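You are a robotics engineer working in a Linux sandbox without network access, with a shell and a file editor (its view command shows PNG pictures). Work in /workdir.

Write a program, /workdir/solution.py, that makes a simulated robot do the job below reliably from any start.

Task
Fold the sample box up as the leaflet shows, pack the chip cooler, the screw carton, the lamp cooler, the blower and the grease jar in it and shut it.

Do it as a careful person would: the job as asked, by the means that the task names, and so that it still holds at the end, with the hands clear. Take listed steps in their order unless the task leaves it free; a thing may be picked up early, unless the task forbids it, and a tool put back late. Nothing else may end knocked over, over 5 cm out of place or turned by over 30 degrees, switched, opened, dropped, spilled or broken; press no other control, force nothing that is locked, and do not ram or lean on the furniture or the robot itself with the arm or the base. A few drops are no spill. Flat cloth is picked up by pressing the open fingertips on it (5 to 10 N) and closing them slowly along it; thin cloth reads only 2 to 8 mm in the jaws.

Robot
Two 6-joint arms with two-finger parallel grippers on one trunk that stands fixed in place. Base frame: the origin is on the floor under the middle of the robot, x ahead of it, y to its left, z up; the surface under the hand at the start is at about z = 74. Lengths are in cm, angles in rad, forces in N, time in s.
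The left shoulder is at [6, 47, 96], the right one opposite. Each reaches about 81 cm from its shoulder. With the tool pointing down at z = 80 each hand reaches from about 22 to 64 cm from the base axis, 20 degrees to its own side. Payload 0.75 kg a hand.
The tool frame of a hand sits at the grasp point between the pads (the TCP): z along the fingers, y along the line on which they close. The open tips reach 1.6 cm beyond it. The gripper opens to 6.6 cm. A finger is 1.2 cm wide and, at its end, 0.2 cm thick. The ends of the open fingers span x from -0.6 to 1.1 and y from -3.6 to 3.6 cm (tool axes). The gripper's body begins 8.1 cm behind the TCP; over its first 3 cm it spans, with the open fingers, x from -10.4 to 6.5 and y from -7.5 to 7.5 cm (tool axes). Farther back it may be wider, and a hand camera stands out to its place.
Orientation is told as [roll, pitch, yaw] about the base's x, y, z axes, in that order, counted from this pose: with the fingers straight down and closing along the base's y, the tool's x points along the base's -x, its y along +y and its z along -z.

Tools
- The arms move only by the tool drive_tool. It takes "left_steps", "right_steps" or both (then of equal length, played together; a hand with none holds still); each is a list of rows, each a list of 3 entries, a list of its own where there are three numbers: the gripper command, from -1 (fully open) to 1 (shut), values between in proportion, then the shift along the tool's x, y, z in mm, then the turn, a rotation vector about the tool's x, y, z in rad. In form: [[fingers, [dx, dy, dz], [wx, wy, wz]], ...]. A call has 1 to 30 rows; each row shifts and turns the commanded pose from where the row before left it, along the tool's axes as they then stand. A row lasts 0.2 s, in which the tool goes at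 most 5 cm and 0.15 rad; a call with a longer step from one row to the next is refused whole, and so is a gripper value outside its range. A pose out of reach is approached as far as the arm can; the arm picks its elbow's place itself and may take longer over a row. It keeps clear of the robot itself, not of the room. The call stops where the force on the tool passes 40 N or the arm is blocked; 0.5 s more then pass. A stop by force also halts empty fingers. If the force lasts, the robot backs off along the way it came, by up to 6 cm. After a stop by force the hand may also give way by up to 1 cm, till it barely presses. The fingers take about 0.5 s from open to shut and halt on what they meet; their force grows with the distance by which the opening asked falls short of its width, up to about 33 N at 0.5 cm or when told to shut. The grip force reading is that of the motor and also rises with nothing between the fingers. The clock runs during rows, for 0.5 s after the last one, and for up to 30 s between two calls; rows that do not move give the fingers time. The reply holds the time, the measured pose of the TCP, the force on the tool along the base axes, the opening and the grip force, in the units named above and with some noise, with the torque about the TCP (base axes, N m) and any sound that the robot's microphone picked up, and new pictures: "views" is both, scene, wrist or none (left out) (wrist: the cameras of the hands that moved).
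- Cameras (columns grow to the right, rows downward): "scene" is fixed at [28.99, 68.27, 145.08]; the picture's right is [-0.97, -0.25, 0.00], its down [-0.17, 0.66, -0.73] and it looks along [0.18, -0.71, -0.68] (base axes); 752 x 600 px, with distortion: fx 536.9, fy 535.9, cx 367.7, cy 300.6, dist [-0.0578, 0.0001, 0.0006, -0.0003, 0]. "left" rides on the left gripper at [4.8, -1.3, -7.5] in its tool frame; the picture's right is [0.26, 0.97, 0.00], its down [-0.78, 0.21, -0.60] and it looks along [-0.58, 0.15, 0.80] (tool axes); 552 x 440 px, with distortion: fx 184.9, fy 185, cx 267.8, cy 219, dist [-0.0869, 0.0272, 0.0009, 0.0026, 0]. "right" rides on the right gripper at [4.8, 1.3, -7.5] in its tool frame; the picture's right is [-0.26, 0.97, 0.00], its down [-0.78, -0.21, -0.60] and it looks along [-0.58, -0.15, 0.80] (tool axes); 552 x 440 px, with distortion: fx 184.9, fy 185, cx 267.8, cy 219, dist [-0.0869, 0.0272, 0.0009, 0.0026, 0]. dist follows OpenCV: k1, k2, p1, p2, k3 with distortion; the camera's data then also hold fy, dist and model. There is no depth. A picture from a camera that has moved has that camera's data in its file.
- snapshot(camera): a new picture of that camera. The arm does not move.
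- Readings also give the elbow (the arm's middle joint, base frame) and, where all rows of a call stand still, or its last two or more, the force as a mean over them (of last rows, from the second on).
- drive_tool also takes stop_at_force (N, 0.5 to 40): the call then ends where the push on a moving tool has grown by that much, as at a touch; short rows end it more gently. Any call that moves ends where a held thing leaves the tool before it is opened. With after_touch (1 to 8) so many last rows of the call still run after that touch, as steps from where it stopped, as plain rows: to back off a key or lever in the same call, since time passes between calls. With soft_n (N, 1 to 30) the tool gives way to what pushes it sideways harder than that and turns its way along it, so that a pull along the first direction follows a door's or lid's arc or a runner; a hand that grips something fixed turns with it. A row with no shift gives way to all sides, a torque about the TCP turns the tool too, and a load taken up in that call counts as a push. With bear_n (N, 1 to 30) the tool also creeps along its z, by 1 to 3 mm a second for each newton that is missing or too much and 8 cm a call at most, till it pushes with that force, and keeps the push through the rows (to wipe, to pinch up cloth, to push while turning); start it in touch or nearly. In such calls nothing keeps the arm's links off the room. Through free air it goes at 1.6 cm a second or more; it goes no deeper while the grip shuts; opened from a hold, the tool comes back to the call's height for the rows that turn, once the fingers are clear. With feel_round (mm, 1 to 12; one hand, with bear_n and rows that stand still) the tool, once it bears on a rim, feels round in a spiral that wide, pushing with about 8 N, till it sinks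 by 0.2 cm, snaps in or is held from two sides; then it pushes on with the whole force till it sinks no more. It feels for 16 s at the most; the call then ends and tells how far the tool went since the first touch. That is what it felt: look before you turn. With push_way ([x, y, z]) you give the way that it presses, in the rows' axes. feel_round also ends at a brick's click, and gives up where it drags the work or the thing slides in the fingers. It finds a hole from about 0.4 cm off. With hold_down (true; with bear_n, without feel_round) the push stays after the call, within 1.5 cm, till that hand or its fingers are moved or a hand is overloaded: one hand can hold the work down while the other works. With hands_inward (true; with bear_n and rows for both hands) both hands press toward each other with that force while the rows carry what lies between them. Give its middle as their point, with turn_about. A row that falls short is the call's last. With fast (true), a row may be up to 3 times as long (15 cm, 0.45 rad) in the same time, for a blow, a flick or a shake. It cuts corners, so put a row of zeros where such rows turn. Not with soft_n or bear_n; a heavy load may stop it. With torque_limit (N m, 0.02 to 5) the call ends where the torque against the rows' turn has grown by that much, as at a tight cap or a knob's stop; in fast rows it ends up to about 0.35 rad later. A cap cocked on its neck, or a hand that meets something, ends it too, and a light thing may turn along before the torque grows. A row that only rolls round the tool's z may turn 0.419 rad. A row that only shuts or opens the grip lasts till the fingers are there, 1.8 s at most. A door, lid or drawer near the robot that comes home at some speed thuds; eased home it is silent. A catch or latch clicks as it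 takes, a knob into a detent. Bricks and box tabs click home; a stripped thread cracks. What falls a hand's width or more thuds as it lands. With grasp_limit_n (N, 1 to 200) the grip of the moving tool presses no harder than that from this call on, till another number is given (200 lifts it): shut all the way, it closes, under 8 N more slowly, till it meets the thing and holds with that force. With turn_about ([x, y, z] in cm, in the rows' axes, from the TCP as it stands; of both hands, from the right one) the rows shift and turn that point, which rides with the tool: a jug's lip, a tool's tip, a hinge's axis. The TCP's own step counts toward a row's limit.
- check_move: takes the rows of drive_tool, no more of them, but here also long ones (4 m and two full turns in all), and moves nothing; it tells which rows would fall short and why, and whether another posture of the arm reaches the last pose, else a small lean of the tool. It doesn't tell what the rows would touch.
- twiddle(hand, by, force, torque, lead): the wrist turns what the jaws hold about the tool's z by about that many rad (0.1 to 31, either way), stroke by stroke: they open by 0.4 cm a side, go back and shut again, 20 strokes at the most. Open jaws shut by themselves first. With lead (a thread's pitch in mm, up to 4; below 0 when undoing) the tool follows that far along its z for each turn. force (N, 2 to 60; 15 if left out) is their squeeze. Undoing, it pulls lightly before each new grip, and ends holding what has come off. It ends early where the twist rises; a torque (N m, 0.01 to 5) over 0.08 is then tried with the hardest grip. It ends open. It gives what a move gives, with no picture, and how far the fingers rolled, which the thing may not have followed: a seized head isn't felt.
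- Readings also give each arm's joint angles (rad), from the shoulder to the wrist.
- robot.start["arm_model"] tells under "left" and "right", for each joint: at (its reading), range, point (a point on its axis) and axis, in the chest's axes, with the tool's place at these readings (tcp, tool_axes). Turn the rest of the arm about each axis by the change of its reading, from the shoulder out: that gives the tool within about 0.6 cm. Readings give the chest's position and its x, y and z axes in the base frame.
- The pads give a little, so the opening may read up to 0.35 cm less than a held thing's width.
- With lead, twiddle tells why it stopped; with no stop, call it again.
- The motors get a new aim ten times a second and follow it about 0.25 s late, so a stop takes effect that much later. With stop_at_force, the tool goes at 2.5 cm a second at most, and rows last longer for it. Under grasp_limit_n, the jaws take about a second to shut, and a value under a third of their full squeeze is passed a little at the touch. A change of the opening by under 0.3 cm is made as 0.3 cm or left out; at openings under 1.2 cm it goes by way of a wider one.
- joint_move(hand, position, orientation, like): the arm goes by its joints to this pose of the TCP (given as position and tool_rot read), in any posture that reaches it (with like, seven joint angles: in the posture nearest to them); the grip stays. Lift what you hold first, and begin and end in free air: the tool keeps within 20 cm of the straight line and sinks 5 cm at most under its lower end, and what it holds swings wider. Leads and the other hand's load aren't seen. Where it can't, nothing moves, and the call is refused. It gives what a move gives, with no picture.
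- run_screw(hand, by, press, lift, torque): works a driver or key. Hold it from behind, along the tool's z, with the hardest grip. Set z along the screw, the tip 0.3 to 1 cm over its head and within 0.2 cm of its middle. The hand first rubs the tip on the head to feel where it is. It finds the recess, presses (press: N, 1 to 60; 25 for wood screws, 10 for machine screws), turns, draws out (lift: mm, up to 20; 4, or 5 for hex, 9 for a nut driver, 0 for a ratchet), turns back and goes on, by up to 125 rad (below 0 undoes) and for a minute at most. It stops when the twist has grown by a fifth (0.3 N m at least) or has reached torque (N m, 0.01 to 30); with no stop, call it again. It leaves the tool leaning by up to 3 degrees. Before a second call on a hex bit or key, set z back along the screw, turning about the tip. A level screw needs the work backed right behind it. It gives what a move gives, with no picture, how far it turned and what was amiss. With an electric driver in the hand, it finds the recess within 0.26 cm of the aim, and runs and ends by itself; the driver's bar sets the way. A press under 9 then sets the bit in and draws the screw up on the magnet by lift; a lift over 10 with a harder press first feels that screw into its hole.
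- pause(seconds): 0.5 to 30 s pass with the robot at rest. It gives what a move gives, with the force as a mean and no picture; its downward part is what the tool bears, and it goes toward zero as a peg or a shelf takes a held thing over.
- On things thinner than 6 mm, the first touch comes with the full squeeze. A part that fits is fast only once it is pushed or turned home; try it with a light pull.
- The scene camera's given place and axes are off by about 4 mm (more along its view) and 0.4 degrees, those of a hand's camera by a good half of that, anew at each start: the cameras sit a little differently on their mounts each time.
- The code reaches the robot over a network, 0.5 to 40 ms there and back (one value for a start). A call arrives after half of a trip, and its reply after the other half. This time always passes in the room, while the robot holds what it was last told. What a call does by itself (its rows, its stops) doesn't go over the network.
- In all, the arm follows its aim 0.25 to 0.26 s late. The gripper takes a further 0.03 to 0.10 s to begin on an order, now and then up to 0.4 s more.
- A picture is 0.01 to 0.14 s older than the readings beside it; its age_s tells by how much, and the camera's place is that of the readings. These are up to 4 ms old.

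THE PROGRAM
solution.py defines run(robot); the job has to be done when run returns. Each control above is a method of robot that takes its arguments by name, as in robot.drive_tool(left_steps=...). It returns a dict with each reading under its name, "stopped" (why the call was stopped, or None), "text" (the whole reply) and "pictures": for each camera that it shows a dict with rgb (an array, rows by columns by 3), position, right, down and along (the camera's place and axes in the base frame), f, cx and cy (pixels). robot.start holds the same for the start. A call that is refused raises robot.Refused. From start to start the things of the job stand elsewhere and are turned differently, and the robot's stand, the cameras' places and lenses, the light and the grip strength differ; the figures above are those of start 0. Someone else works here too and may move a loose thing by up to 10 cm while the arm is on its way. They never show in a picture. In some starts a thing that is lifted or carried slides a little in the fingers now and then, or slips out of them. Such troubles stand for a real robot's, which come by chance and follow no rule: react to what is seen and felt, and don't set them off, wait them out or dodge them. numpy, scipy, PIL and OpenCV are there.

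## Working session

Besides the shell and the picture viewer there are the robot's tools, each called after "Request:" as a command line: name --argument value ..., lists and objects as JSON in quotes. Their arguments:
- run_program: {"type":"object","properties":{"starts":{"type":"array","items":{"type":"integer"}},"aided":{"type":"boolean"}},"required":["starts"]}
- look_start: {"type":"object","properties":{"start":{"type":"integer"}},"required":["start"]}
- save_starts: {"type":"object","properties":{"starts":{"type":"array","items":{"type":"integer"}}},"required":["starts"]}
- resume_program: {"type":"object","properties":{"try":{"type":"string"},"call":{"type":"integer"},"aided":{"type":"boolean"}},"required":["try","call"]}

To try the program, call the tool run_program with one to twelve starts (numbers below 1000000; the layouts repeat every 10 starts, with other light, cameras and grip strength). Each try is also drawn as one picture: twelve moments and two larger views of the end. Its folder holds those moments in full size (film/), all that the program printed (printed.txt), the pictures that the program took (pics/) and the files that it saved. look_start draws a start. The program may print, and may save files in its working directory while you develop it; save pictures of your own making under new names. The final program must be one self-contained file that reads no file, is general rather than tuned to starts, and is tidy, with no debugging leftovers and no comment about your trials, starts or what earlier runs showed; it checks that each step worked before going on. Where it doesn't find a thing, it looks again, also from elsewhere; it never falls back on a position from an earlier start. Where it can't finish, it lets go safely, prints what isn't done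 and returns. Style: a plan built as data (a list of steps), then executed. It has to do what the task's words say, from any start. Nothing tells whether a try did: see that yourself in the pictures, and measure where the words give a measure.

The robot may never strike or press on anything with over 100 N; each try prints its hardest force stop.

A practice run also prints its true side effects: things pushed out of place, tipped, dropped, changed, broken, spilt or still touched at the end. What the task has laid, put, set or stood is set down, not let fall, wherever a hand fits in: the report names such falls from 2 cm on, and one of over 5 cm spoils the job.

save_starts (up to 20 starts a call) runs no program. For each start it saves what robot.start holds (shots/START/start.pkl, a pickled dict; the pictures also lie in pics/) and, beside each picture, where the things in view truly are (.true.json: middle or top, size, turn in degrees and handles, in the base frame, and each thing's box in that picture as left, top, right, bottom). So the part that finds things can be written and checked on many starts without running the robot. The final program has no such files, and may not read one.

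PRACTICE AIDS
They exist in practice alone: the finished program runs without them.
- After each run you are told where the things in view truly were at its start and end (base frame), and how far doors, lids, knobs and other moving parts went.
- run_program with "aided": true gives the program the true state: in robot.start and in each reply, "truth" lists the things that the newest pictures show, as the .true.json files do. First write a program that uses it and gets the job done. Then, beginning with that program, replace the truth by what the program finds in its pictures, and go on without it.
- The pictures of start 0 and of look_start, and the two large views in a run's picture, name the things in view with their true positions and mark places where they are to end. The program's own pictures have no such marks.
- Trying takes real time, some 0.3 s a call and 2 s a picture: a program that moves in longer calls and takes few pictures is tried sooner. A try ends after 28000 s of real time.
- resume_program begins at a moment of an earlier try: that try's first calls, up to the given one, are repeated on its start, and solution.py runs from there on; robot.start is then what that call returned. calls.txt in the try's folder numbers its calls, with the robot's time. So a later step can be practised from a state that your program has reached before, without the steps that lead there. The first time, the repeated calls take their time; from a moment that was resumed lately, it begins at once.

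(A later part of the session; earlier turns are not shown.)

```bash
cd /workdir/dev; cat fold.py walls.py
```

```text
def under_blank(tip, near, hold, lean):
    """The station at which the near edge of a blank, tipped about its far crease, lies this far up the outer finger's pad."""
    edge = ry(-rad(tip)) @ ([2 * HX, 0, 0] + ry(-rad(near)) @ [WALL, 0, -FLOOR])
    return *(edge - ry(-rad(lean)) @ [0, 0, hold])[::2] - [2 * HX, 0], lean, OPEN


def pinch_side(tip, lean):
    """The station at which the jaws pinch the near side of a tipped blank."""
    return *(ry(-rad(tip)) @ [2 * HX, 0, 0] + ry(-rad(lean)) @ [0, 0, 2.7])[::2] - [2 * HX, 0], lean, 0


class Folder(Holder):
    """Gets the two sides off the table and folds them up."""

    def pin_far(s, tip, work):
        """The right hand pins the far side by its crease, clear of the blank as it will be tipped."""
        arm, flat = s.right, ['far', 'far_front', 'far_back']
        things = np.vstack([s.things(NAMES), xf(s.tipped(np.eye(4), tip), skin(s.box.frames(), flat))])
        spot = xf(s.box.pose, [HX + 1.4, -7.0, FLOOR])
        s.press(arm, s.press_pose(arm, [tip_pose(R, spot) for R in s.slants(arm, spot, (20, 30, 37, 44), (-15, 0, 15, 30, 45, 60), 30)], work, things))

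    def edge_path(s, at, flip):
        """Poses in which the outer finger comes down by the near edge, takes it up, gets under it, and the jaws pinch the side."""
        near = s.box['near'] * (s.box['near'] > 6)
        least = WALL * math.sin(rad(near))
        stations = [under_blank(tip, near, max(least, hold), lean) for tip, hold, lean in
                    ((0, 0, -8), (5, 0.1, -17), (11, 0.3, -20), (14, 1.3, -22), (23, 2.6, -42))]
        stations = [(WALL + 0.8, -FLOOR, -8, OPEN)] + stations + [pinch_side(24, -42), pinch_side(12, -28), pinch_side(0, -15)]
        return [astride(crease(s.box.frames(), 'near', at), *station, flip, 1) for station in stations]

    def take_blank(s, places):
        """Pins the flat blank and tips it up by its near edge, which takes little force, till the left hand can pinch the side."""
        arm, pinned = s.left, None

        def cost(stance):
            path = s.edge_path(*stance)
            later = [s.moved_with_box(T, place) for T, place in zip((s.tipped(s.bent('near', path[-1], -50), 58), s.bent('near', path[-1], 69)), places)]
            return 4 * effort(arm, path[:2] + path[3::2] + later, s.things(NAMES)) + (stance[0] / 8) ** 2
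        for attempt in range(8):
            stance = min(((at, flip) for at in ((0, 3, 6), (-2, 1.5, 4.5))[attempt % 2] for flip in FLIPS), key=cost)
            note('stance', stance, round(cost(stance), 1))
            s.go(arm, raised(s.edge_path(*stance)[0], 7), width=OPEN, rest=1)
            if pinned is None or np.linalg.norm(s.box.state[:2] - pinned) > 0.6:
                s.unhold(s.right)
                s.pin_far(26, s.edge_path(*stance)[::2])
                pinned = s.box.state[:2].copy()
            s.look(arm, slid=0.5)
            path, arm.finger = s.edge_path(*stance), stance[1]
            inward, down = s.box.pose[:3, 0] * (1 if s.box['near'] < 6 else 0.2), np.array([0, 0, -1.0])
            s.rig.move({arm: raised(path[0], 1.0)}, free=True)
            s.rig.move({arm: path[0]}, speed=0.4, push={arm: 9 * down})
            s.rig.move({arm: path[1]}, speed=0.3, push={arm: 8.5 * inward + 7 * down})
            s.rig.move({arm: path[1]}, push={arm: 8.5 * inward})
            s.rig.move({arm: path[2:4]}, speed=0.6)
            where(s, arm, 'lifted')
            s.rig.move({arm: path[4], s.right: s.right.aim}, speed=0.3, push={arm: 9 * inward, s.right: 24 * down - 5 * inward}, rest=1)
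            where(s, arm, 'wedged')
            s.rig.move({arm: path[5], s.right: s.right.aim}, speed=0.8, push={arm: [0, 0, 0], s.right: 20 * down})
            where(s, arm, 'scooped')
            s.rig.move({arm: [blend(*path[5:7], t) for t in (0, 0, 0.3, 0.6, 1, 1)]}, width=np.linspace(5.5, 0, 6), grasp_limit_n=200, rest=2)
            where(s, arm, 'pinch')
            arm.finger = 0
            if 0.08 < arm.gap < 0.45:
                s.unhold(s.right)
                s.rig.move({arm: path[7:]}, speed=1.5, rest=1)
                s.box.expect('near', 73, 5)
                s.box.expect('far', 10, 8)
                s.look(s.right)
                return
            s.rig.move({arm: backed(arm.aim, 4)}, width=OPEN)
            s.go(arm, raised(path[0], 9), rest=1)
            s.box.expect('near', 15, 20)
            s.look(arm)
        raise Failed('the flat box could not be lifted off the table')

    def crease_far(s, place):
        """Tips the blank by its pinched near side while the far one is pinned, so that the far side stays off the table."""
        arm = s.left
        s.drag(arm, place)

        def tip(T, *stations):
            return [s.tipped(s.bent('near', T, -bend), angle) for angle, bend in stations]
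        for attempt in range(3):
            T, most = arm.aim, 58 + 4 * attempt
            s.pin_far(most, [T] + tip(T, (30, 35), (most, 50)))
            s.rig.move({arm: tip(T, *[(a, min(50, 1.1 * a)) for a in np.linspace(0, most, 7)[1:]])}, speed=1.6, push={arm: [0, 0, -1.5]}, rest=2)
            s.rig.dwell(6)
            where(s, arm, 'tipped')
            s.rig.move({arm: tip(T, (45, 48), (33, 36))}, speed=2, push={arm: [0, 0, 0]})
            s.unhold(s.right)
            s.rig.move({arm: tip(T, (22, 24), (11, 12), (0, 0))}, speed=2, rest=1)
            s.box.expect('far', 32, 12)
            s.look(s.right)
            if s.box['far'] > 17:
                s.park(s.right)
                return
        raise Failed('the far side could not be creased')

    def turn_side(s, name, place, then=None):
        """Pinches a raised side and bends it far over, so that it springs back to nearly upright."""
        arm = s.left

        def swing(T, last):
            R = crease(s.box.frames(), name, 0)[:3, :3].T @ T[:3, 2]
            return [s.bent(name, T, a) for a in np.linspace(0, last - 90 - math.degrees(math.atan2(R[0], -R[2])), 7)]
        for attempt in range(3):
            if arm.width:
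                s.carry(place, [2.5, 3, 6])
                s.take_wall(arm, [name], lambda handle, T: 3 * effort(arm, swing(T, 144)[::3]), depth=2.7)
            else:
                s.drag(arm, place)
                s.look(slid=1.0)
            path = swing(arm.aim, 144 + 2 * attempt)
            s.rig.move({arm: path}, speed=1.5)
            s.rig.dwell(14)
            where(s, arm, 'over')
            s.rig.move({arm: path[-2:0:-1]}, speed=2)
            if then:
                s.drag(arm, then)
            s.leave_wall(arm)
            s.box.expect(name, 82, 8)
            s.look(arm)
            if s.box[name] > 79:
                return
        raise Failed(f'the {name} side does not stay up')

    def far_stroke(s, at, flip):
        """Poses and openings in which the inner fingertip pins the floor while the outer pad takes the far side up and over."""
        gap = gap_for(WALL, max(0.0, s.box['far']), -0.7, -3)
        stations = [(-0.9, -3, OPEN), (-0.7, -3, gap)] + [(-0.5, -3, share * gap) for share in (0.85, 0.6, 0.3)] + [(-0.35, 0, 0.5), (-0.35, 30, 0.5)]
        return [astride(crease(s.box.frames(), 'far', at), u, 0.1, p, g, flip) for u, p, g in stations], [g for u, p, g in stations]

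    def lift_far(s, rest, place):
        """Raises the creased far side until it stands high enough to be pinched."""
        arm = s.left
        for stroke in range(5):
            if s.box['far'] > rest:
                return
            s.carry(place, [4, 4, 8])
            things = s.things(['far', 'far_front', 'far_back'])

            def cost(stance):
                poses = s.far_stroke(*stance)[0][::3]
                return 2 * effort(arm, poses, things) + 0.01 * stance[0] ** 2 + 0.03 * abs(arm.joints(poses[0], None)[0][5] - arm.q[5])
            stance = min(((at, flip) for at in np.linspace(-6, 6, 7) for flip in FLIPS), key=cost)
            s.go(arm, raised(s.far_stroke(*stance)[0][0], 8), width=OPEN, rest=1)
            s.look(arm)
            (path, gaps), arm.finger, H = s.far_stroke(*stance), -stance[1], crease(s.box.frames(), 'far', stance[0])
            s.rig.move({arm: raised(path[0], 1.0)}, free=True)
            s.rig.move({arm: path[0]}, speed=0.4)
            s.rig.move({arm: path[:1] * 2}, push={arm: [0, 0, -18]})
            s.rig.move({arm: path[1]}, width=gaps[1], speed=0.3, grasp_limit_n=200)
            tell(s, arm, H, stance[1], 'pinned')
            s.rig.move({arm: path[2:4]}, width=gaps[2:4], speed=0.2)
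            tell(s, arm, H, stance[1], 'half')
            s.rig.move({arm: path[4:6]}, width=[gaps[4], 0], speed=0.3, rest=1)
            tell(s, arm, H, stance[1], 'shut')
            s.rig.move({arm: path[6]}, speed=1.2, push={arm: [0, 0, -5]}, rest=1)
            tell(s, arm, H, stance[1], 'over')
            s.rig.move({arm: raised(path[3], 0.5)}, width=4, push={arm: [0, 0, 0]})
            arm.finger = 0
            s.rig.move({arm: raised(path[1], 8)}, width=OPEN, rest=1)
            s.box.expect('far', 50, 18)
            s.look(arm, slid=1.5)
        raise Failed('the far side could not be raised')
def on_inner(front, curl, d, off=0.0):
    """Where a point lies across the front crease: d along the inner wall and off its outer face."""
    rim = np.interp(curl, [0, 26, 123, 180], [0, 12, 14, 75])
    a = np.radians([front, front + rim, front + curl, front + curl - 90])
    return np.array([np.cos(a), np.sin(a)]) @ [WALL, 0.67, d, off]


def pinch_inner(front, curl):
    return *on_inner(front, curl, 2.9), front + curl - 90, 0


def squeeze_inner(front, curl, lean):
    """The station at which one fingertip bears on the inner wall and the other on the front wall."""
    u, w = on_inner(front, curl, 3.4, CARD / 2)
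    a = rad(front)
    return u, w, lean, min(5.5, (CARD / 2 - u * math.sin(a) + w * math.cos(a)) / math.sin(a - rad(lean)))


class Builder(Folder):
    """The folds for which one hand holds the box down while the other works."""

    def ear_poses(s, name, way, finger, stations):
        """Poses with a fingertip on an ear's outer face, for stations of side angle, ear angle, height and opening."""
        (flip, lean, tilt), (sx, sy), poses = way, np.sign(OUTLINES[IX[name]][0]), []
        for side, angle, height, gap in stations:
            along, inward = rz(rad(angle))[:2, :2] @ [4.2 + 0.3 * finger, -0.4]
            H = crease(s.box.frames(), PANELS[name][0], sy * (8.33 + along))
            poses.append(astride(H, *(ry(-rad(side)) @ [height, 0, inward])[::2], lean, gap, flip, finger, -sx * sy * tilt))
        return poses

    def ear_push(s, name, way):
        """The outer pad takes an ear round, low down, so that the side it hangs on doesn't give way instead."""
        return s.ear_poses(name, way, 1, [(78, angle, 1.7, 5.4) for angle in np.linspace(-32, 118, 7)])

    def ear_squeeze(s, name, way, last=168):
        """Poses and openings in which the inner finger takes an ear on round, and the jaws squeeze it toward its side."""
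        side, upright = s.box[PANELS[name][0]], 87 + way[1]
        stations = [(side, angle, 2.8, gap) for angle, gap in ((25, 5), (50, 6), (75, OPEN), (100, OPEN), (120, 5.6), (145, 3.8))]
        stations += [(side + t * (upright - side), 145 + t * (last - 145), 2.8, 3.8 + t * (0.5 + 4 * math.sin(rad(last)) - 3.8)) for t in (0.5, 1)]
        return s.ear_poses(name, way, -1, stations), [station[3] for station in stations]

    def fold_ears(s, end, rest):
        """Turns in the two ears at one end of the box."""
        arm, ways = s.right if end == 'front' else s.left, {}
        names = [name for name in ('far_' + end, 'near_' + end) if s.box[name] < rest - 7]

        def work(name, way):
            return s.ear_push(name, way)[::3] + s.ear_squeeze(name, way)[0][::7]
        for name in names:
            def cost(way):
                poses = work(name, way)
                return 3 * effort(arm, poses, s.things([name])) + (way[1] / 4) ** 2 + 0.1 * abs(arm.joints(poses[0], None)[0][5] - arm.q[5])
            ways[name] = min(((flip, lean, tilt) for flip in FLIPS for lean in (-5, 0, 4, 8) for tilt in (30, 37, 44)), key=cost)
            note('ear', name, ways[name], round(cost(ways[name]), 1))
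        s.hold(s.other(arm), 5.0 if end == 'front' else -5.0, [T for name in names for T in work(name, ways[name])])
        for name in names:
            for attempt in range(4):
                if s.box[name] < 55:
                    path = s.ear_push(name, ways[name])
                    s.go(arm, raised(path[0], 7), width=5.4)
                    s.rig.move({arm: path}, speed=1.3, grasp_limit_n=200)
                    where(s, arm, name)
                    s.rig.move({arm: [path[-2], raised(path[-2], 6)]}, speed=2.5)
                    s.box.expect(name, 60, 30)
                path, gaps = s.ear_squeeze(name, ways[name], 168 + 3 * attempt)
                s.go(arm, raised(path[0], 6), width=gaps[0])
                s.rig.move({arm: path[:-3]}, width=gaps[:-3], speed=1.5, grasp_limit_n=200)
                where(s, arm, 'round')
                s.rig.move({arm: path[-3:]}, width=gaps[-3:], speed=0.5, rest=2)
                where(s, arm, 'squeezed')
                s.rig.move({arm: path[-3:1:-1] + [raised(path[2], 7)]}, width=gaps[-3:1:-1] + [OPEN], speed=2.0, rest=1)
                s.box.expect(name, 60, 30)
                s.box.expect(PANELS[name][0], 72, 6)
                s.look(arm, slid=0.5)
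                if s.box[name] > rest - 7:
                    break
            else:
                raise Failed(f'the {name} ear does not stay in')
        s.unhold(s.other(arm))

    def set_upright(s, name):
        """Pinches a side upright once more, so that it stays as steep as its crease allows."""
        s.take_wall(s.left, [name])
        s.leave_wall(s.left)
        s.look(s.left)

    def front_path(s, at, flip, stations, finger):
        H = crease(s.box.frames(), 'front', at)
        return [astride(H, *station, flip, finger) for station in stations]

    def front_stance(s, spots, stations, finger):
        things = s.things(['front', 'rim', 'inner'])

        def cost(option):
            path = s.front_path(*option, stations, finger)
            return 3 * effort(s.right, path, things) + 0.02 * option[0] ** 2
        best = min([(at, flip) for at in spots for flip in FLIPS], key=cost)
        note('front', best, round(cost(best), 1))
        return best

    def scoop_front(s):
        """Tips the box by its near side so that a finger gets under the front flap, and pinches the flap."""
        arm = s.right
        scoop = [(13.5, 0.9, -45, 6), (9.3, 0.9, -45, 6), (*on_inner(20, 25, 2.9, CARD / 2), -45, 6)]
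        stance = s.front_stance((-5, -3), scoop + [pinch_inner(5, 60), pinch_inner(5, 98)], 1)
        for attempt in range(4):
            s.go(arm, raised(s.front_path(*stance, scoop[:1], 1)[0], 5), width=6)
            _, T = s.take_wall(s.left, ['near'])
            s.rig.move({s.left: s.tipped(T, 13 + 2 * attempt)}, speed=1.2)
            s.rig.move({arm: s.front_path(*stance, scoop[:2], 1)}, speed=1.2, rest=1, views='scene')
            where(s, arm, 'under')
            s.rig.move({arm: s.front_path(*stance, scoop[2:], 1), s.left: T}, speed=1.0)
            s.rig.move({arm: s.front_path(*stance, [pinch_inner(20, 25)] * 4, 1)}, width=np.linspace(4.5, 0, 4), grasp_limit_n=200, rest=1, views='scene')
            where(s, arm, 'pinched')
            s.leave_wall(s.left)
            if arm.gap > 0.08:
                for name, angle in (('front', 20), ('rim', 12), ('inner', 12)):
                    s.box.expect(name, angle, 8)
                return stance
            s.rig.move({arm: backed(arm.aim, 6)}, width=6)
            s.look(arm, s.left)
        raise Failed('the front flap could not be lifted off the table')

    def raise_front(s, place):
        """Creases the rim and the front wall by the pinched flap, and lets it back to where it stays."""
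        arm, stance = s.right, s.scoop_front()
        path = [pinch_inner(*a) for a in ((20, 25), (8, 60), (5, 80), (5, 98), (15, 70), (35, 58), (54, 50), (32, 55))]
        s.box.state[:3] = place
        s.rig.move({arm: s.front_path(*stance, path[:4], 1)}, speed=1.5)
        s.rig.dwell(6)
        where(s, arm, 'curled')
        s.rig.move({arm: s.front_path(*stance, path[4:5], 1)}, speed=1.5)
        s.hold(s.left, 4.0, s.front_path(*stance, path[4:7], 1))
        stance = xf(inv(s.box.pose) @ arm.aim, TIP)[0], stance[1]
        s.rig.move({arm: s.front_path(*stance, path[5:7], 1)}, speed=1.2)
        s.rig.dwell(8)
        where(s, arm, 'upright')
        s.rig.move({arm: s.front_path(*stance, path[7:], 1)}, speed=1.6)
        s.rig.move({arm: arm.aim}, width=3, rest=1)
        s.rig.move({arm: backed(arm.aim, 5)}, rest=1)
        for name, angle in (('front', 30), ('rim', 5), ('inner', 40)):
            s.box.expect(name, angle, 10)
        s.look(arm, slid=0.5)

    def squeeze(s, arm, gap):
        """Shuts the jaws again and again, since they halt on card that then gives, till they are down to this opening."""
        for attempt in range(8):
            s.rig.move({arm: arm.aim}, width=0, grasp_limit_n=200, rest=2)
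            where(s, arm, 'shut')
            if arm.gap < gap:
                return True
        return False

    def roll_front(s):
        """Rolls the inner wall over the ears as the front wall rises, and squeezes it till its tabs click home."""
        arm = s.right
        rise = [(*on_inner(f, c, d, off), -50, g) for f, c, d, off, g in ((s.box['front'], 45, 1.3, 1.2, 0), (s.box['front'], 45, 1.3, 0.2, 0), (50, 48, 1.2, 0.2, 0), (70, 50, 1.4, 0.2, 3), (84, 54, 2.4, 0.2, 4.4))]
        rise += [squeeze_inner(*a) for a in ((88, 60, -52), (89, 78, -46), (90, 92, -38))]
        down = [squeeze_inner(*a) for a in ((90, 115, -26), (90, 135, -16), (90, 155, -8), (90, 178, 0))]
        stance = 4.0, -1
        if not s.left.push.any():
            s.hold(s.left, 4.0, s.front_path(*stance, rise[::2], -1))
        s.go(arm, backed(s.front_path(*stance, rise[:1], -1)[0], 5), width=0, rest=1)
        s.rig.move({arm: s.front_path(*stance, rise[:-2], -1)}, width=[g[3] for g in rise[:-2]], speed=1.0, grasp_limit_n=200)
        s.rig.move({arm: s.front_path(*stance, rise[-2:], -1)}, width=[g[3] for g in rise[-2:]], speed=1.0, push={arm: [0, 0, -6]})
        where(s, arm, 'level')
        for name, angle in (('front', 90), ('rim', 9), ('inner', 80), ('near_front', 92), ('far_front', 92)):
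            s.box.expect(name, angle, 4)
        poses = s.front_path(*stance, down, -1)
        s.unhold(s.left)
        s.take_wall(s.left, ['far'])
        s.leave_wall(s.left)
        s.take_wall(s.left, ['near'], lambda handle, T: crowding(s.left, T, arm, poses[-1:]))
        s.rig.move({arm: poses}, width=[g[3] for g in down], speed=1.0, rest=1)
        s.rig.move({arm: arm.aim}, push={arm: [0, 0, 0]})
        s.squeeze(arm, 1.0)
        s.leave_wall(s.left)
        for name, angle in (('rim', 55), ('inner', 122), ('near', 88), ('far', 88)):
            s.box.expect(name, angle, 4)

    def rim_press(s, pinch):
        """The easiest pose in which the left fingertips press on the rim beside the right hand's pinch, and its cost."""
        poses = [s.box.pose @ tip_pose(frame(lean(0, slant), [flip, 0, 0]), [x, 0.5 - HY, WALL + 0.5])
                 for x in (-8, -6.5) for slant in (4, 12, 20, 28) for flip in FLIPS]
        costs = [strain(s.left, P) + crowding(s.left, P, s.right, [pinch]) for P in [s.left.pressing(T, 13 * (T[:3, 2] + [0, 0, -1])) for T in poses]]
        return poses[np.argmin(costs)], min(costs)

    def seat_front(s, place):
        """Presses the rim down, beside the light pinch that keeps the inner wall in, till both tabs click."""
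        left, right = s.left, s.right
        s.drag(right, place)
        s.rig.relax(right)
        (T, cost), clicks = s.rim_press(right.aim), s.rig.clicks
        note('press', round(cost, 1), np.round(T[:3, 2], 2))
        way = unit(T[:3, 2] + [0, 0, -2])
        for attempt in range(4):
            s.go(left, raised(T, 5), width=0, rest=1)
            s.look(left, slid=0.5)
            T = moved(s.rim_press(right.aim)[0], s.box.pose[:3, 1] * (0, -0.2, 0.2, 0)[attempt])
            s.rig.move({left: raised(T, 1.5)})
            s.squeeze(right, 0.93)
            s.rig.move({right: right.aim}, grasp_limit_n=6, push={right: [0, 0, -4]})
            where(s, right, 'light')
            s.rig.move({left: raised(T, 0.3)}, speed=0.7)
            s.rig.move({left: [T] * 3}, push={left: 14 * way}, rest=1)
            where(s, left, 'on')
            if left.now[2, 3] > T[2, 3] - 0.5:
                s.rig.move({left: [T] * 4}, push={left: (28 + attempt) * way}, rest=3)
                where(s, left, 'pressed')
                s.rig.dwell(7)
                where(s, left, 'dwelt')
            s.rig.move({left: raised(T, 4), right: right.aim}, push={left: [0, 0, 0], right: [0, 0, 0]})
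            if s.rig.clicks >= clicks + 2:
                break
        s.leave_wall(right)
        if s.rig.clicks < clicks + 2:
            raise Failed('the tabs of the front wall did not click')
        for name, angle in (('front', 89.5), ('rim', 80), ('inner', 99.5), ('near', 89), ('far', 89), ('near_front', 89.6), ('far_front', 89.6)):
            s.box.expect(name, angle, 0)
        s.look(left, right, slid=0.5)
```

```bash
cd /workdir/dev; cat lid.py pack.py shut.py goods.py
```

```text
# flap: (where along its crease it is worked, how far out and how slanting it is pinched, how far it is turned)
LID_FLAPS = {'near_wing': (25.8, 2.8, 0.2, 120), 'far_wing': (25.8, 2.8, 0.2, 120), 'tuck': (0.0, 1.9, 0.0, 108)}


class Lidder(Builder):
    """The work on the lid, for which the right hand holds the box."""

    def lid_scoop(s, flip):
        """Tool poses in which the lower fingertip goes under the lid's end and takes it up."""
        stations = [(28.5, 0.9, -45), (23, 0.9, -45)] + [(r * math.cos(rad(a)), r * math.sin(rad(a)), 0.37 * a - 50) for a, r in
                                                          ((12, 23), (28, 23), (44, 23), (60, 23), (78, 23), (92, 21.5), (104, 19.5), (116, 19))]
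        return [astride(crease(s.box.frames(), 'back', -2), *station, 6, flip, 1) for station in stations]

    def raise_lid(s, place):
        """Tips the box by its near side so that a finger gets under the lid, and bends the back wall upright."""
        left, right = s.left, s.right
        s.park(left, width=6)
        swept = skin(s.box.frames(back=90, lid=45), ['base', 'near', 'near_front', 'front', 'rim', 'inner'])
        s.take_wall(right, ['near'], lambda handle, T: 2 * effort(right, [T, s.moved_with_box(T, place)]) + short_of(body_gap(T, right.side, swept), 4))
        s.drag(right, place)
        grip = right.aim
        flip = min(FLIPS, key=lambda f: effort(left, s.lid_scoop(f)))
        note('lid', flip, round(effort(left, s.lid_scoop(flip)), 1))
        for attempt in range(3):
            s.go(left, backed(s.lid_scoop(flip)[0], 6), width=6, rest=1)
            s.look(left, slid=0.5)
            path = s.lid_scoop(flip)
            s.rig.move({right: s.tipped(grip, 13 + 2 * attempt), left: path[0]}, speed=1.0, push={right: [0, 0, 0]}, rest=1)
            s.rig.move({left: path[1]}, speed=1.2, views='scene')
            where(s, left, 'under')
            s.rig.move({left: path[2], right: grip}, speed=1.2)
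            s.rig.move({right: grip}, push={right: [0, 0, -10]})
            s.rig.move({left: path[3:]}, speed=2.0, rest=2)
            where(s, left, 'up')
            s.rig.move({left: path[-2:4:-1] + [backed(path[5], 7)]}, speed=2.5, rest=1)
            s.box.expect('back', 30, 6)
            s.box.expect('lid', 10, 15)
            s.box.expect('tuck', 0, 4)
            s.look(left, slid=0.5)
            if s.box['back'] + s.box['lid'] > 33:
                s.leave_wall(right)
                return
        raise Failed('the lid could not be raised')

    def flap_frame(s, name, flip, **angles):
        """A lid flap's crease, and in it the tool's axes when it points down the lid with the jaws across it."""
        F = s.box.frames(**angles)
        H = crease(F, name, LID_FLAPS[name][0])
        return H, frame(-H[:3, :3].T @ F[IX['lid'], :3, 1], [0, 0, flip])

    def flap_turn(s, name, flip):
        """Tool poses in which the pinched flap is turned up; for the tuck the lid sinks meanwhile, which spares the wrist."""
        (at, radius, slant, last), path = LID_FLAPS[name], []
        for share in np.linspace(0, 1, 6):
            sink = share * (s.box['back'] + s.box['lid'] - 27) * (name == 'tuck')
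            (H, R), turn = s.flap_frame(name, flip, lid=s.box['lid'] - sink), ry(-rad(s.box[name] + share * (last - s.box[name])))
            path.append(H @ tip_pose(turn @ frame(R[:, 2] - [slant, 0, 0], R[:, 1]), turn[:, 0] * radius))
        return path

    def wing_squeeze(s, name, flip):
        """Tool poses and openings in which one finger takes a raised wing on round and the other backs the lid."""
        (H, R), path, gaps = s.flap_frame(name, flip), [], []
        for angle, off, slack, roll in ((s.box[name], 1.8, 1.4, 48), (s.box[name], 0.4, 1.4, 48), (82, 0.2, 1.1, 46), (96, 0.2, 0.5, 42),
                                        (106, 0.2, 0.2, 37), (124, 0.2, 0.15, 28), (145, 0.2, 0.15, 17), (160, 0.2, 0.1, 10)):
            front, (inward, _, across) = ry(-rad(angle))[:, 0] * 3.3 + [off, 0, 0.15 * (angle > 120)], (ry(rad(roll)) * [-1, 1, 1]).T
            gaps.append(min(OPEN, (front[2] + slack) / across[2]))
            path.append(H @ tip_pose(frame(R[:, 2] + 0.2 * inward, across * flip), front - across * gaps[-1] / 2 - 0.6 * inward))
        return path, gaps

    def fold_flap(s, name, rest):
        """Bends a wing or the tuck flat against the lid, so that it springs back to a right angle."""
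        arm = s.left
        if not s.right.push.any():
            s.hold(s.right, 3.0, [T for n in LID_FLAPS for T in s.flap_turn(n, 1)[::5]])
        for attempt in range(6):
            if s.box[name] > rest:
                return
            turn = s.box[name] < 42

            def poses(flip):
                return s.flap_turn(name, flip) if turn else s.wing_squeeze(name, flip)[0]
            flip = min(FLIPS, key=lambda f: effort(arm, poses(f)) + 0.05 * abs(arm.joints(poses(f)[0], None)[0][5] - arm.q[5]))
            note('flap', name, turn, flip, round(effort(arm, poses(flip)), 1))
            s.go(arm, backed(poses(flip)[0], 10 if name != 'tuck' else 5), width=5, rest=1)
            s.look(arm, slid=0.5)
            if turn:
                path = poses(flip)
                s.rig.move({arm: path[0]}, speed=1.5)
                s.rig.move({arm: path[:1] * 4}, width=np.linspace(3.6, 0, 4), grasp_limit_n=200, rest=1)
                where(s, arm, 'pinched')
                s.rig.move({arm: path[1:]}, speed=1.5)
                s.rig.dwell(8)
                where(s, arm, 'turned')
                s.rig.move({arm: path[-2:2:-1]}, speed=2)
                s.rig.move({arm: path[3]}, width=2.0, rest=1)
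                s.box.expect(name, 0.55 * LID_FLAPS[name][3], 15)
            else:
                path, gaps = s.wing_squeeze(name, flip)
                s.rig.move({arm: path[0]}, width=gaps[0])
                s.rig.move({arm: path[1:3]}, width=gaps[1:3], speed=1.2, push={arm: -1.5 * s.flap_frame(name, flip)[0][:3, 0]})
                where(s, arm, 'square')
                s.rig.move({arm: path[3:6]}, width=gaps[3:6], speed=0.8)
                where(s, arm, 'half')
                s.rig.move({arm: path[6:]}, width=gaps[6:], speed=0.7, push={arm: [0, 0, 0]})
                s.rig.move({arm: path[-1]}, width=gaps[-1] - 0.3 * max(0, attempt - 1), rest=1)
                s.rig.dwell(6)
                where(s, arm, 'squeezed')
                s.rig.move({arm: path[-2:1:-1] + [path[0]]}, width=gaps[-2:1:-1] + gaps[:1], speed=1.5)
                s.box.expect(name, 88, 20)
            s.rig.move({arm: backed(arm.aim, 10 if name != 'tuck' else 5)}, speed=2.5, rest=1)
            s.box.expect('back', s.box['back'], 8)
            s.box.expect('lid', s.box['lid'], 5)
            s.box.expect('tuck', s.box['tuck'], max(5, s.box.doubt[3 + IX['tuck']]))
            s.look(arm, slid=0.5)
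        raise Failed(f'the {name} does not stay bent')
SLOTS = {'chip cooler': (-5.0, -2.6), 'screw carton': (-5.0, 3.9), 'lamp cooler': (5.3, -2.9), 'blower': (5.3, 3.9), 'grease jar': (0.3, 0.4)}
HOLD_LOW, HOLD_HIGH = np.array([-8.2, -5.7]), np.array([8.2, 6.8])
PAD, CARRY = np.array([0.38, 0.0, 0.9]), 7.5


def grips(name, tilt):
    """The ways of holding a thing with the hand at this tilt, as tool poses in the thing's frame."""
    return [tip_pose(frame(lean(a + 90, tilt), lean(a, 90)), [0, 0, 1.2], PAD) for across in GOODS[name].across for a in (across, across + 180)]


def width_in(name, G):
    return np.ptp(GOODS[name].foot @ G[:2, 1])


class Packer(Lidder):
    """Puts the things into the open box with the right hand."""

    def jutting(s, name, place):
        """How far a thing at this place reaches beyond the part of the floor that the lid's flaps leave free."""
        P = xf(inv(s.box.pose), good_points(name, place))[:, :2]
        return max((HOLD_LOW - P).max(), (P - HOLD_HIGH).max())

    def is_packed(s, name):
        return name in s.goods and s.jutting(name, s.goods[name]) < 0.7

    def free_places(s, name):
        """The places in the box, turned every way, that lie nearest a thing's slot and leave room round it."""
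        others = s.things([n for n in NAMES if n != 'front'] + [name])
        spots = sorted(np.mgrid[-6:6.1:1.5, -3.5:4.6:1].reshape(2, -1).T, key=lambda p: np.linalg.norm(p - SLOTS[name]))
        for spot in [SLOTS[name]] + spots:
            places = [np.r_[xf(s.box.pose, [*spot, FLOOR]), s.box.state[2] + yaw] for yaw in range(0, 360, 15)]
            places = [p for p in places if s.jutting(name, p) < 0.25 and cdist(good_points(name, p)[:, :2], others[:, :2]).min() > 0.7]
            if places:
                return places
        raise Failed(f'there is no room for the {name}')

    def choose_grip(s, name, goals):
        """How to hold a thing and at which of the goals to set it down."""
        arm, start, things = s.right, good_pose(s.goods[name]), s.things(['base', name])

        def cost(T, opening):
            near = things[np.linalg.norm(things - T[:3, 3], axis=1) < 22]
            near = np.vstack([near, things[:1]])
            return strain(arm, T, near) + strain(arm, raised(T, CARRY)) + short_of(finger_gap(T, opening, near), 0.9, 0.3)
        options = []
        for tilt in (-36, -27, -18, -9, 0, 9, 18, 27, 36):
            for taking, G in sorted(((cost(start @ G, min(OPEN, width_in(name, G) + 2)), G) for G in grips(name, tilt)), key=lambda o: o[0])[:3]:
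                roll = arm.joints(start @ G, None)[0][5]
                for goal in goals:
                    T = good_pose(goal) @ G
                    turn = abs(arm.joints(T, None)[0][5] - roll)
                    options.append((taking + cost(T, width_in(name, G) + 0.9) + (tilt / 40) ** 2 + 0.1 * turn ** 2 + 50 * (turn > 2.2), G, goal, tilt, taking))
        best = min(options, key=lambda o: o[0])
        note('grip', name, round(best[0], 1), 'take', round(best[4], 1), 'tilt', best[3], 'across', round(math.degrees(math.atan2(best[1][1, 1], best[1][0, 1]))), np.round(best[2], 1))
        return best[1:3]

    def pick(s, name, G):
        """Takes a thing up, looking on the way down that it still lies where it was; returns whether it is held."""
        arm, width, first = s.right, width_in(name, G), s.goods[name]
        s.go(arm, backed(good_pose(first) @ G, 7), width=min(OPEN, width + 2), rest=1, grasp_limit_n=200)
        for height in (3.8, 0):
            if name not in s.sight_goods(s.view('right'), [name]):
                del s.goods[name]
            if name not in s.goods or np.any(np.abs(s.goods[name] - first) > [1.2, 1.2, 1, 15]):
                note('moved', s.goods.get(name), first)
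                return False
            T = good_pose(s.goods[name]) @ G
            r = s.rig.move({arm: backed(T, height)}, speed=1.2, rest=1)
        where(s, arm, 'at')
        if not r['stopped'] and arm.now[2, 3] < T[2, 3] + 0.7:
            s.rig.move({arm: T}, width=0, grasp_limit_n=GOODS[name].force, rest=1)
            where(s, arm, f'gripped {width:.1f}')
            if abs(arm.gap - width + 0.15) < 0.6:
                return True
            s.rig.move({arm: T}, width=min(OPEN, width + 2), grasp_limit_n=200, rest=2)
        s.rig.move({arm: backed(T, 7)})
        return False

    def put(s, name, G, goal):
        """Carries the held thing over the wall and sets it down; where it slips out, it is left to be found again."""
        arm, T, width = s.right, good_pose(goal) @ G, s.right.gap
        del s.goods[name]
        for poses, speed in (([raised(arm.aim, CARRY)], 1.5), ([raised(T, CARRY)], 2.0), ([raised(T, 1.0)], 1.2), ([raised(T, -0.1)], 0.4)):
            r = s.rig.move({arm: poses}, speed=speed, rest=1, laden=True)
            where(s, arm, 'carry')
            if r['stopped'] or arm.gap < width - 1:
                break
        s.rig.move({arm: arm.aim}, width=min(OPEN, width + 1.1), grasp_limit_n=200, rest=2)
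        s.rig.move({arm: raised(arm.aim, max(0, T[2, 3] + CARRY - arm.aim[2, 3]))}, speed=1.5)

    def pack(s, name):
        """Packs one thing, and sees that it lies well inside the box."""
        for attempt in range(8):
            s.search(name)
            if s.is_packed(name):
                return
            s.look(slid=1.0)
            G, goal = s.choose_grip(name, s.free_places(name))
            if s.pick(name, G):
                s.put(name, G, goal)
        raise Failed(f'the {name} is not in the box')
class Closer(Packer):
    """Shuts the box: the left hand brings the lid over and backs it, the right steers the tuck in."""

    def across_box(s, arm, tips, pitch, toward):
        """Poses with the open fingertips side by side across the box at these points, pointing along it (y = toward)."""
        ways = [[s.box.pose @ tip_pose(frame(lean(90 * toward, 90 - pitch), [flip, 0, 0]), p) for p in tips] for flip in FLIPS]
        return min(ways, key=lambda poses: effort(arm, poses))

    def lid_push(s, flip, back, lid, d, pitch, gap, off=0.0):
        """The pose in which the upper fingertip touches the lid's back, d from its crease."""
        R = s.box.pose[:3, :3] @ frame(lean(-90, 90 - pitch), [0, 0, flip])
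        spot = xf(s.box.frames(back=back, lid=lid)[IX['lid']], [0, 13.77 + d, -0.25 - off])
        return tip_pose(R, spot, TIP + [0, flip * gap / 2, 0])

    def tuck_push(s, flip, lid, angle, off):
        """The pose and opening in which one fingertip is on the tuck's face and the other on the lid's."""
        H, roll = crease(s.box.frames(lid=lid), 'tuck', 0), rad(28)
        front = ry(-rad(angle)) @ [2.8, 0, -0.2 - off]
        gap = max(3.5, (front[2] + 0.25 + off) / math.cos(roll))
        return H @ tip_pose(ry(roll) @ frame([-1, 0, 0], [0, 0, flip]), front, TIP + [0, flip * gap / 2, 0]), gap

    def lower_lid(s):
        """Raises the back wall and brings the lid down till the wings are in, with the left jaws astride its crease."""
        left, right = s.left, s.right
        stop = s.across_box(right, [[0, -HY - 3, 5], [0, -HY - 0.7, 2.5]], 45, 1)
        back, lid = s.box['back'], s.box['lid']
        stations = [(back, lid, 22, 25, 2.5, 2.5), (back, lid, 15, 25, 2.5, 2.5), (back + 15, lid, 14, 28, 2.5), (65, lid, 12, 32, 3), (89, lid + 5, 11, 38, 3),
                    (89, lid + 5, 4.5, 40, 4), (89, 40, 4.5, 46, 5.3), (89, 65, 4.5, 54, 5.3)]
        flip = min(FLIPS, key=lambda f: effort(left, [s.lid_push(f, *station) for station in stations]))
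        note('lower', flip, round(effort(left, [s.lid_push(flip, *station) for station in stations]), 1), round(effort(right, stop), 1))
        s.go(right, stop[0], width=OPEN)
        s.rig.move({right: stop[1]})
        path = [s.lid_push(flip, *station) for station in stations]
        s.go(left, path[0], width=2.5, margin=1)
        for part in (slice(1, 5), slice(5, 6), slice(6, 8)):
            s.rig.move({left: path[part]}, width=[station[4] for station in stations[part]], speed=1.5, rest=2)
            where(s, left, 'lid')
        s.rig.insist(left, 6)
        where(s, left, f'held {np.round(left.push,1)}')
        s.rig.move({right: backed(stop[0], 5)})
        for name, angle, doubt in (('back', 88, 2), ('lid', 65, 6), ('near_back', 89, 0), ('far_back', 89, 0), ('near_wing', 90, 0), ('far_wing', 90, 0)):
            s.box.expect(name, angle, doubt)
        s.lid_flip = flip

    def tuck_in(s):
        """Bends the tuck in over the front wall and presses the lid home."""
        left, right = s.left, s.right
        flip = min(FLIPS, key=lambda f: effort(right, [s.tuck_push(f, lid, 90, 0)[0] for lid in (65, 78)]))
        note('tuck', flip, round(effort(right, [s.tuck_push(flip, lid, 90, 0)[0] for lid in (65, 78)]), 1))
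        s.go(right, backed(s.tuck_push(flip, s.box['lid'], s.box['tuck'], 0)[0], 6), width=4, rest=1)
        s.look(right, left, slid=0.5)
        lid = s.box['lid']
        path, gaps = zip(*[s.tuck_push(flip, lid, *station) for station in ((s.box['tuck'], 1.0), (s.box['tuck'], 0), (75, 0), (92, 0), (108, 0))])
        s.rig.move({right: list(path[:2])}, width=gaps[:2], speed=1.5, grasp_limit_n=200)
        for T, gap, force in zip(path[2:], gaps[2:], (0.6, 0.7, 0.6)):
            s.rig.move({right: T}, width=gap, speed=0.7, push={right: right.push + force * s.box.pose[:3, 1]}, rest=1)
            where(s, right, 'bend')
            s.rig.insist(right, 6)
            where(s, right, f'bent {np.round(right.push,1)}')
        s.look(right, slid=0.5)
        low = 168 - s.box['back']
        s.rig.move({right: s.tuck_push(flip, low, 108, 0)[0], left: s.lid_push(s.lid_flip, 89, 78, 4.5, 58, 5.3)}, speed=0.7, rest=2, views='both')
        where(s, right, 'entered')
        s.rig.move({right: backed(right.aim, 6), left: s.lid_push(s.lid_flip, 89, 88, 4.5, 62, 5.3)}, push={right: [0, 0, 0]}, speed=1.5, rest=2)
        where(s, left, 'down')
        for name, angle in (('lid', 88), ('tuck', 90)):
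            s.box.expect(name, angle, 4)
        press = s.across_box(right, [[0, -6, WALL + h] for h in (5, 0.5)], 65, 1)
        s.go(right, press[0], width=OPEN)
        s.rig.move({right: press[1]}, speed=1.0)
        s.rig.move({right: [press[1]] * 2}, push={right: [0, 0, -8]}, rest=3)
        where(s, right, 'pressed')
        s.rig.move({right: press[0], left: backed(left.aim, 6)}, push={right: [0, 0, 0], left: [0, 0, 0]}, rest=3)
        where(s, right, 'free')
        s.look(right, left, slid=0.5)
def ring(r, count=20):
    a = np.arange(count) * 2 * math.pi / count
    return r * np.c_[np.cos(a), np.sin(a)]


def oblong(a, b):
    corners = np.array([[a, b], [-a, b], [-a, -b], [a, -b]]) / 2
    return np.vstack([np.linspace(p, q, 5, endpoint=False) for p, q in zip(corners, np.roll(corners, -1, 0))])


def prism(outline, low, high):
    return np.vstack([np.c_[outline, np.full(len(outline), z)] for z in (low, high)])


# foot: its outline; patch: the part that has the colour; period: after which turn it looks the same (0: round);
# across: the ways in which the jaws may close on it; force: how hard they may
Good = namedtuple('Good', 'foot height colour patch period across force')
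SCROLL = np.vstack([ring(2.46)[5:] + [-0.04, -0.04], [[2.5, 0], [2.55, 1.2], [2.55, 2.5], [1.2, 2.5]]])
ANY_WAY = tuple(range(0, 180, 20))
GOODS = {
    'chip cooler': Good(oblong(5, 5), 2.5, 'black', prism(oblong(4.9, 4.9), 0, 2.3), 90, (0, 90), 18),
    'screw carton': Good(oblong(5.5, 3.6), 2.2, 'tan', prism(oblong(5.5, 3.6), 0.3, 2.2), 180, (90,), 10),
    'lamp cooler': Good(ring(2.3), 2.4, 'orange', prism(ring(1.0), 2.4, 2.4), 0, ANY_WAY, 16),
    'blower': Good(SCROLL, 2.0, 'blue', prism(SCROLL, 0, 2.0), 360, (0, 90, 112, 135, 158), 12),
    'grease jar': Good(ring(1.9), 2.8, 'orange', prism(ring(1.9), 2.1, 2.8), 0, ANY_WAY, 12),
}


def good_pose(place):
    return pose(rz(rad(place[3])), place[:3])


def good_points(name, place):
    good = GOODS[name]
    return xf(good_pose(place), np.vstack([prism(good.foot, 0.8, good.height), prism(good.foot[::3] / 2, good.height, good.height)]))


def patches(view, colour):
    """The outlines of the picture's patches of a colour; blur makes warm ones pale, so they are cut at several levels."""
    r, g, b = cv2.GaussianBlur(view.rgb.astype(np.float32), (0, 0), 0.6).transpose(2, 0, 1) + 1
    warmth, kernel = (r - g) / (r + g) * (b < 0.9 * g) * (r > 55), np.ones((3, 3), np.uint8)
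    dark = cv2.morphologyEx(np.uint8((view.light < 62) & (view.green < 0.6)), cv2.MORPH_CLOSE, kernel)
    masks = {'black': [dark], 'blue': [(b > 1.22 * g) & (b > r + 40)], 'orange': [warmth > level for level in (0.04, 0.11, 0.18)],
             'tan': [warmth > 0.03, (warmth > 0.03) & (cv2.dilate(warmth, kernel, iterations=2) < 0.2)]}[colour]
    least, most = {'orange': (0.185, 1), 'tan': (0.07, 0.185)}.get(colour, (-1, 1))
    for mask in masks:
        for outline in cv2.findContours(cv2.morphologyEx(np.uint8(mask), cv2.MORPH_OPEN, kernel), cv2.RETR_EXTERNAL, cv2.CHAIN_APPROX_NONE)[0]:
            if len(outline) > 10:
                inside = cv2.drawContours(np.zeros(mask.shape, np.uint8), [outline], 0, 1, -1) > 0
                if least < np.percentile(warmth[inside], 85) < most:
                    yield outline[:, 0]


def hull(uv):
    return cv2.convexHull(np.asarray(uv, np.float32))


def overlap(A, B):
    """What two convex outlines share, as a part of what they cover together."""
    both = max(0.0, cv2.intersectConvexConvex(A, B)[0])
    return both / (cv2.contourArea(A) + cv2.contourArea(B) - both + 1e-6)


def fit_good(view, good, contour, floor):
    """The place (x, y, z, yaw) at which a thing best explains a patch, and how well it does."""
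    seen = hull((contour[:, None] + 0.4 * ring(1, 4)).reshape(-1, 2))
    x, y, _ = view.on_plane([contour.mean(0)], TABLE + good.patch[:, 2].mean())[0]

    def worth(p):
        return overlap(seen, hull(view.proj(xf(good_pose([p[0], p[1], floor(p[:2]), p[2]]), good.patch))))
    if not (26 < x < 78 and abs(y) < 60) or worth([x, y, 0]) < 0.3:
        return None, 0.0
    fits = []
    for yaw in range(0, max(1, good.period), 45):
        p = np.array([x, y, yaw], float)
        for size in (0.4, 0.2, 0.1, 0.05):
            for step in np.diag([1, 1, 20.0])[:3 if good.period else 2] * size:
                p = max((p + k * step for k in (0, -1, 1, -2, 2)), key=worth)
        fits.append((worth(p), p))
    quality, (x, y, yaw) = max(fits, key=lambda f: f[0])
    return np.array([x, y, floor((x, y)), yaw]), quality * (cv2.contourArea(contour) / cv2.contourArea(hull(contour))) ** 0.3


def find_good(view, name, floor):
    """Where a picture shows a thing and how well that fits; floor tells the height of the ground at a spot."""
    fits = [fit_good(view, GOODS[name], contour, floor) for contour in patches(view, GOODS[name].colour)]
    return max(fits + [(None, 0.0)], key=lambda f: f[1])
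```

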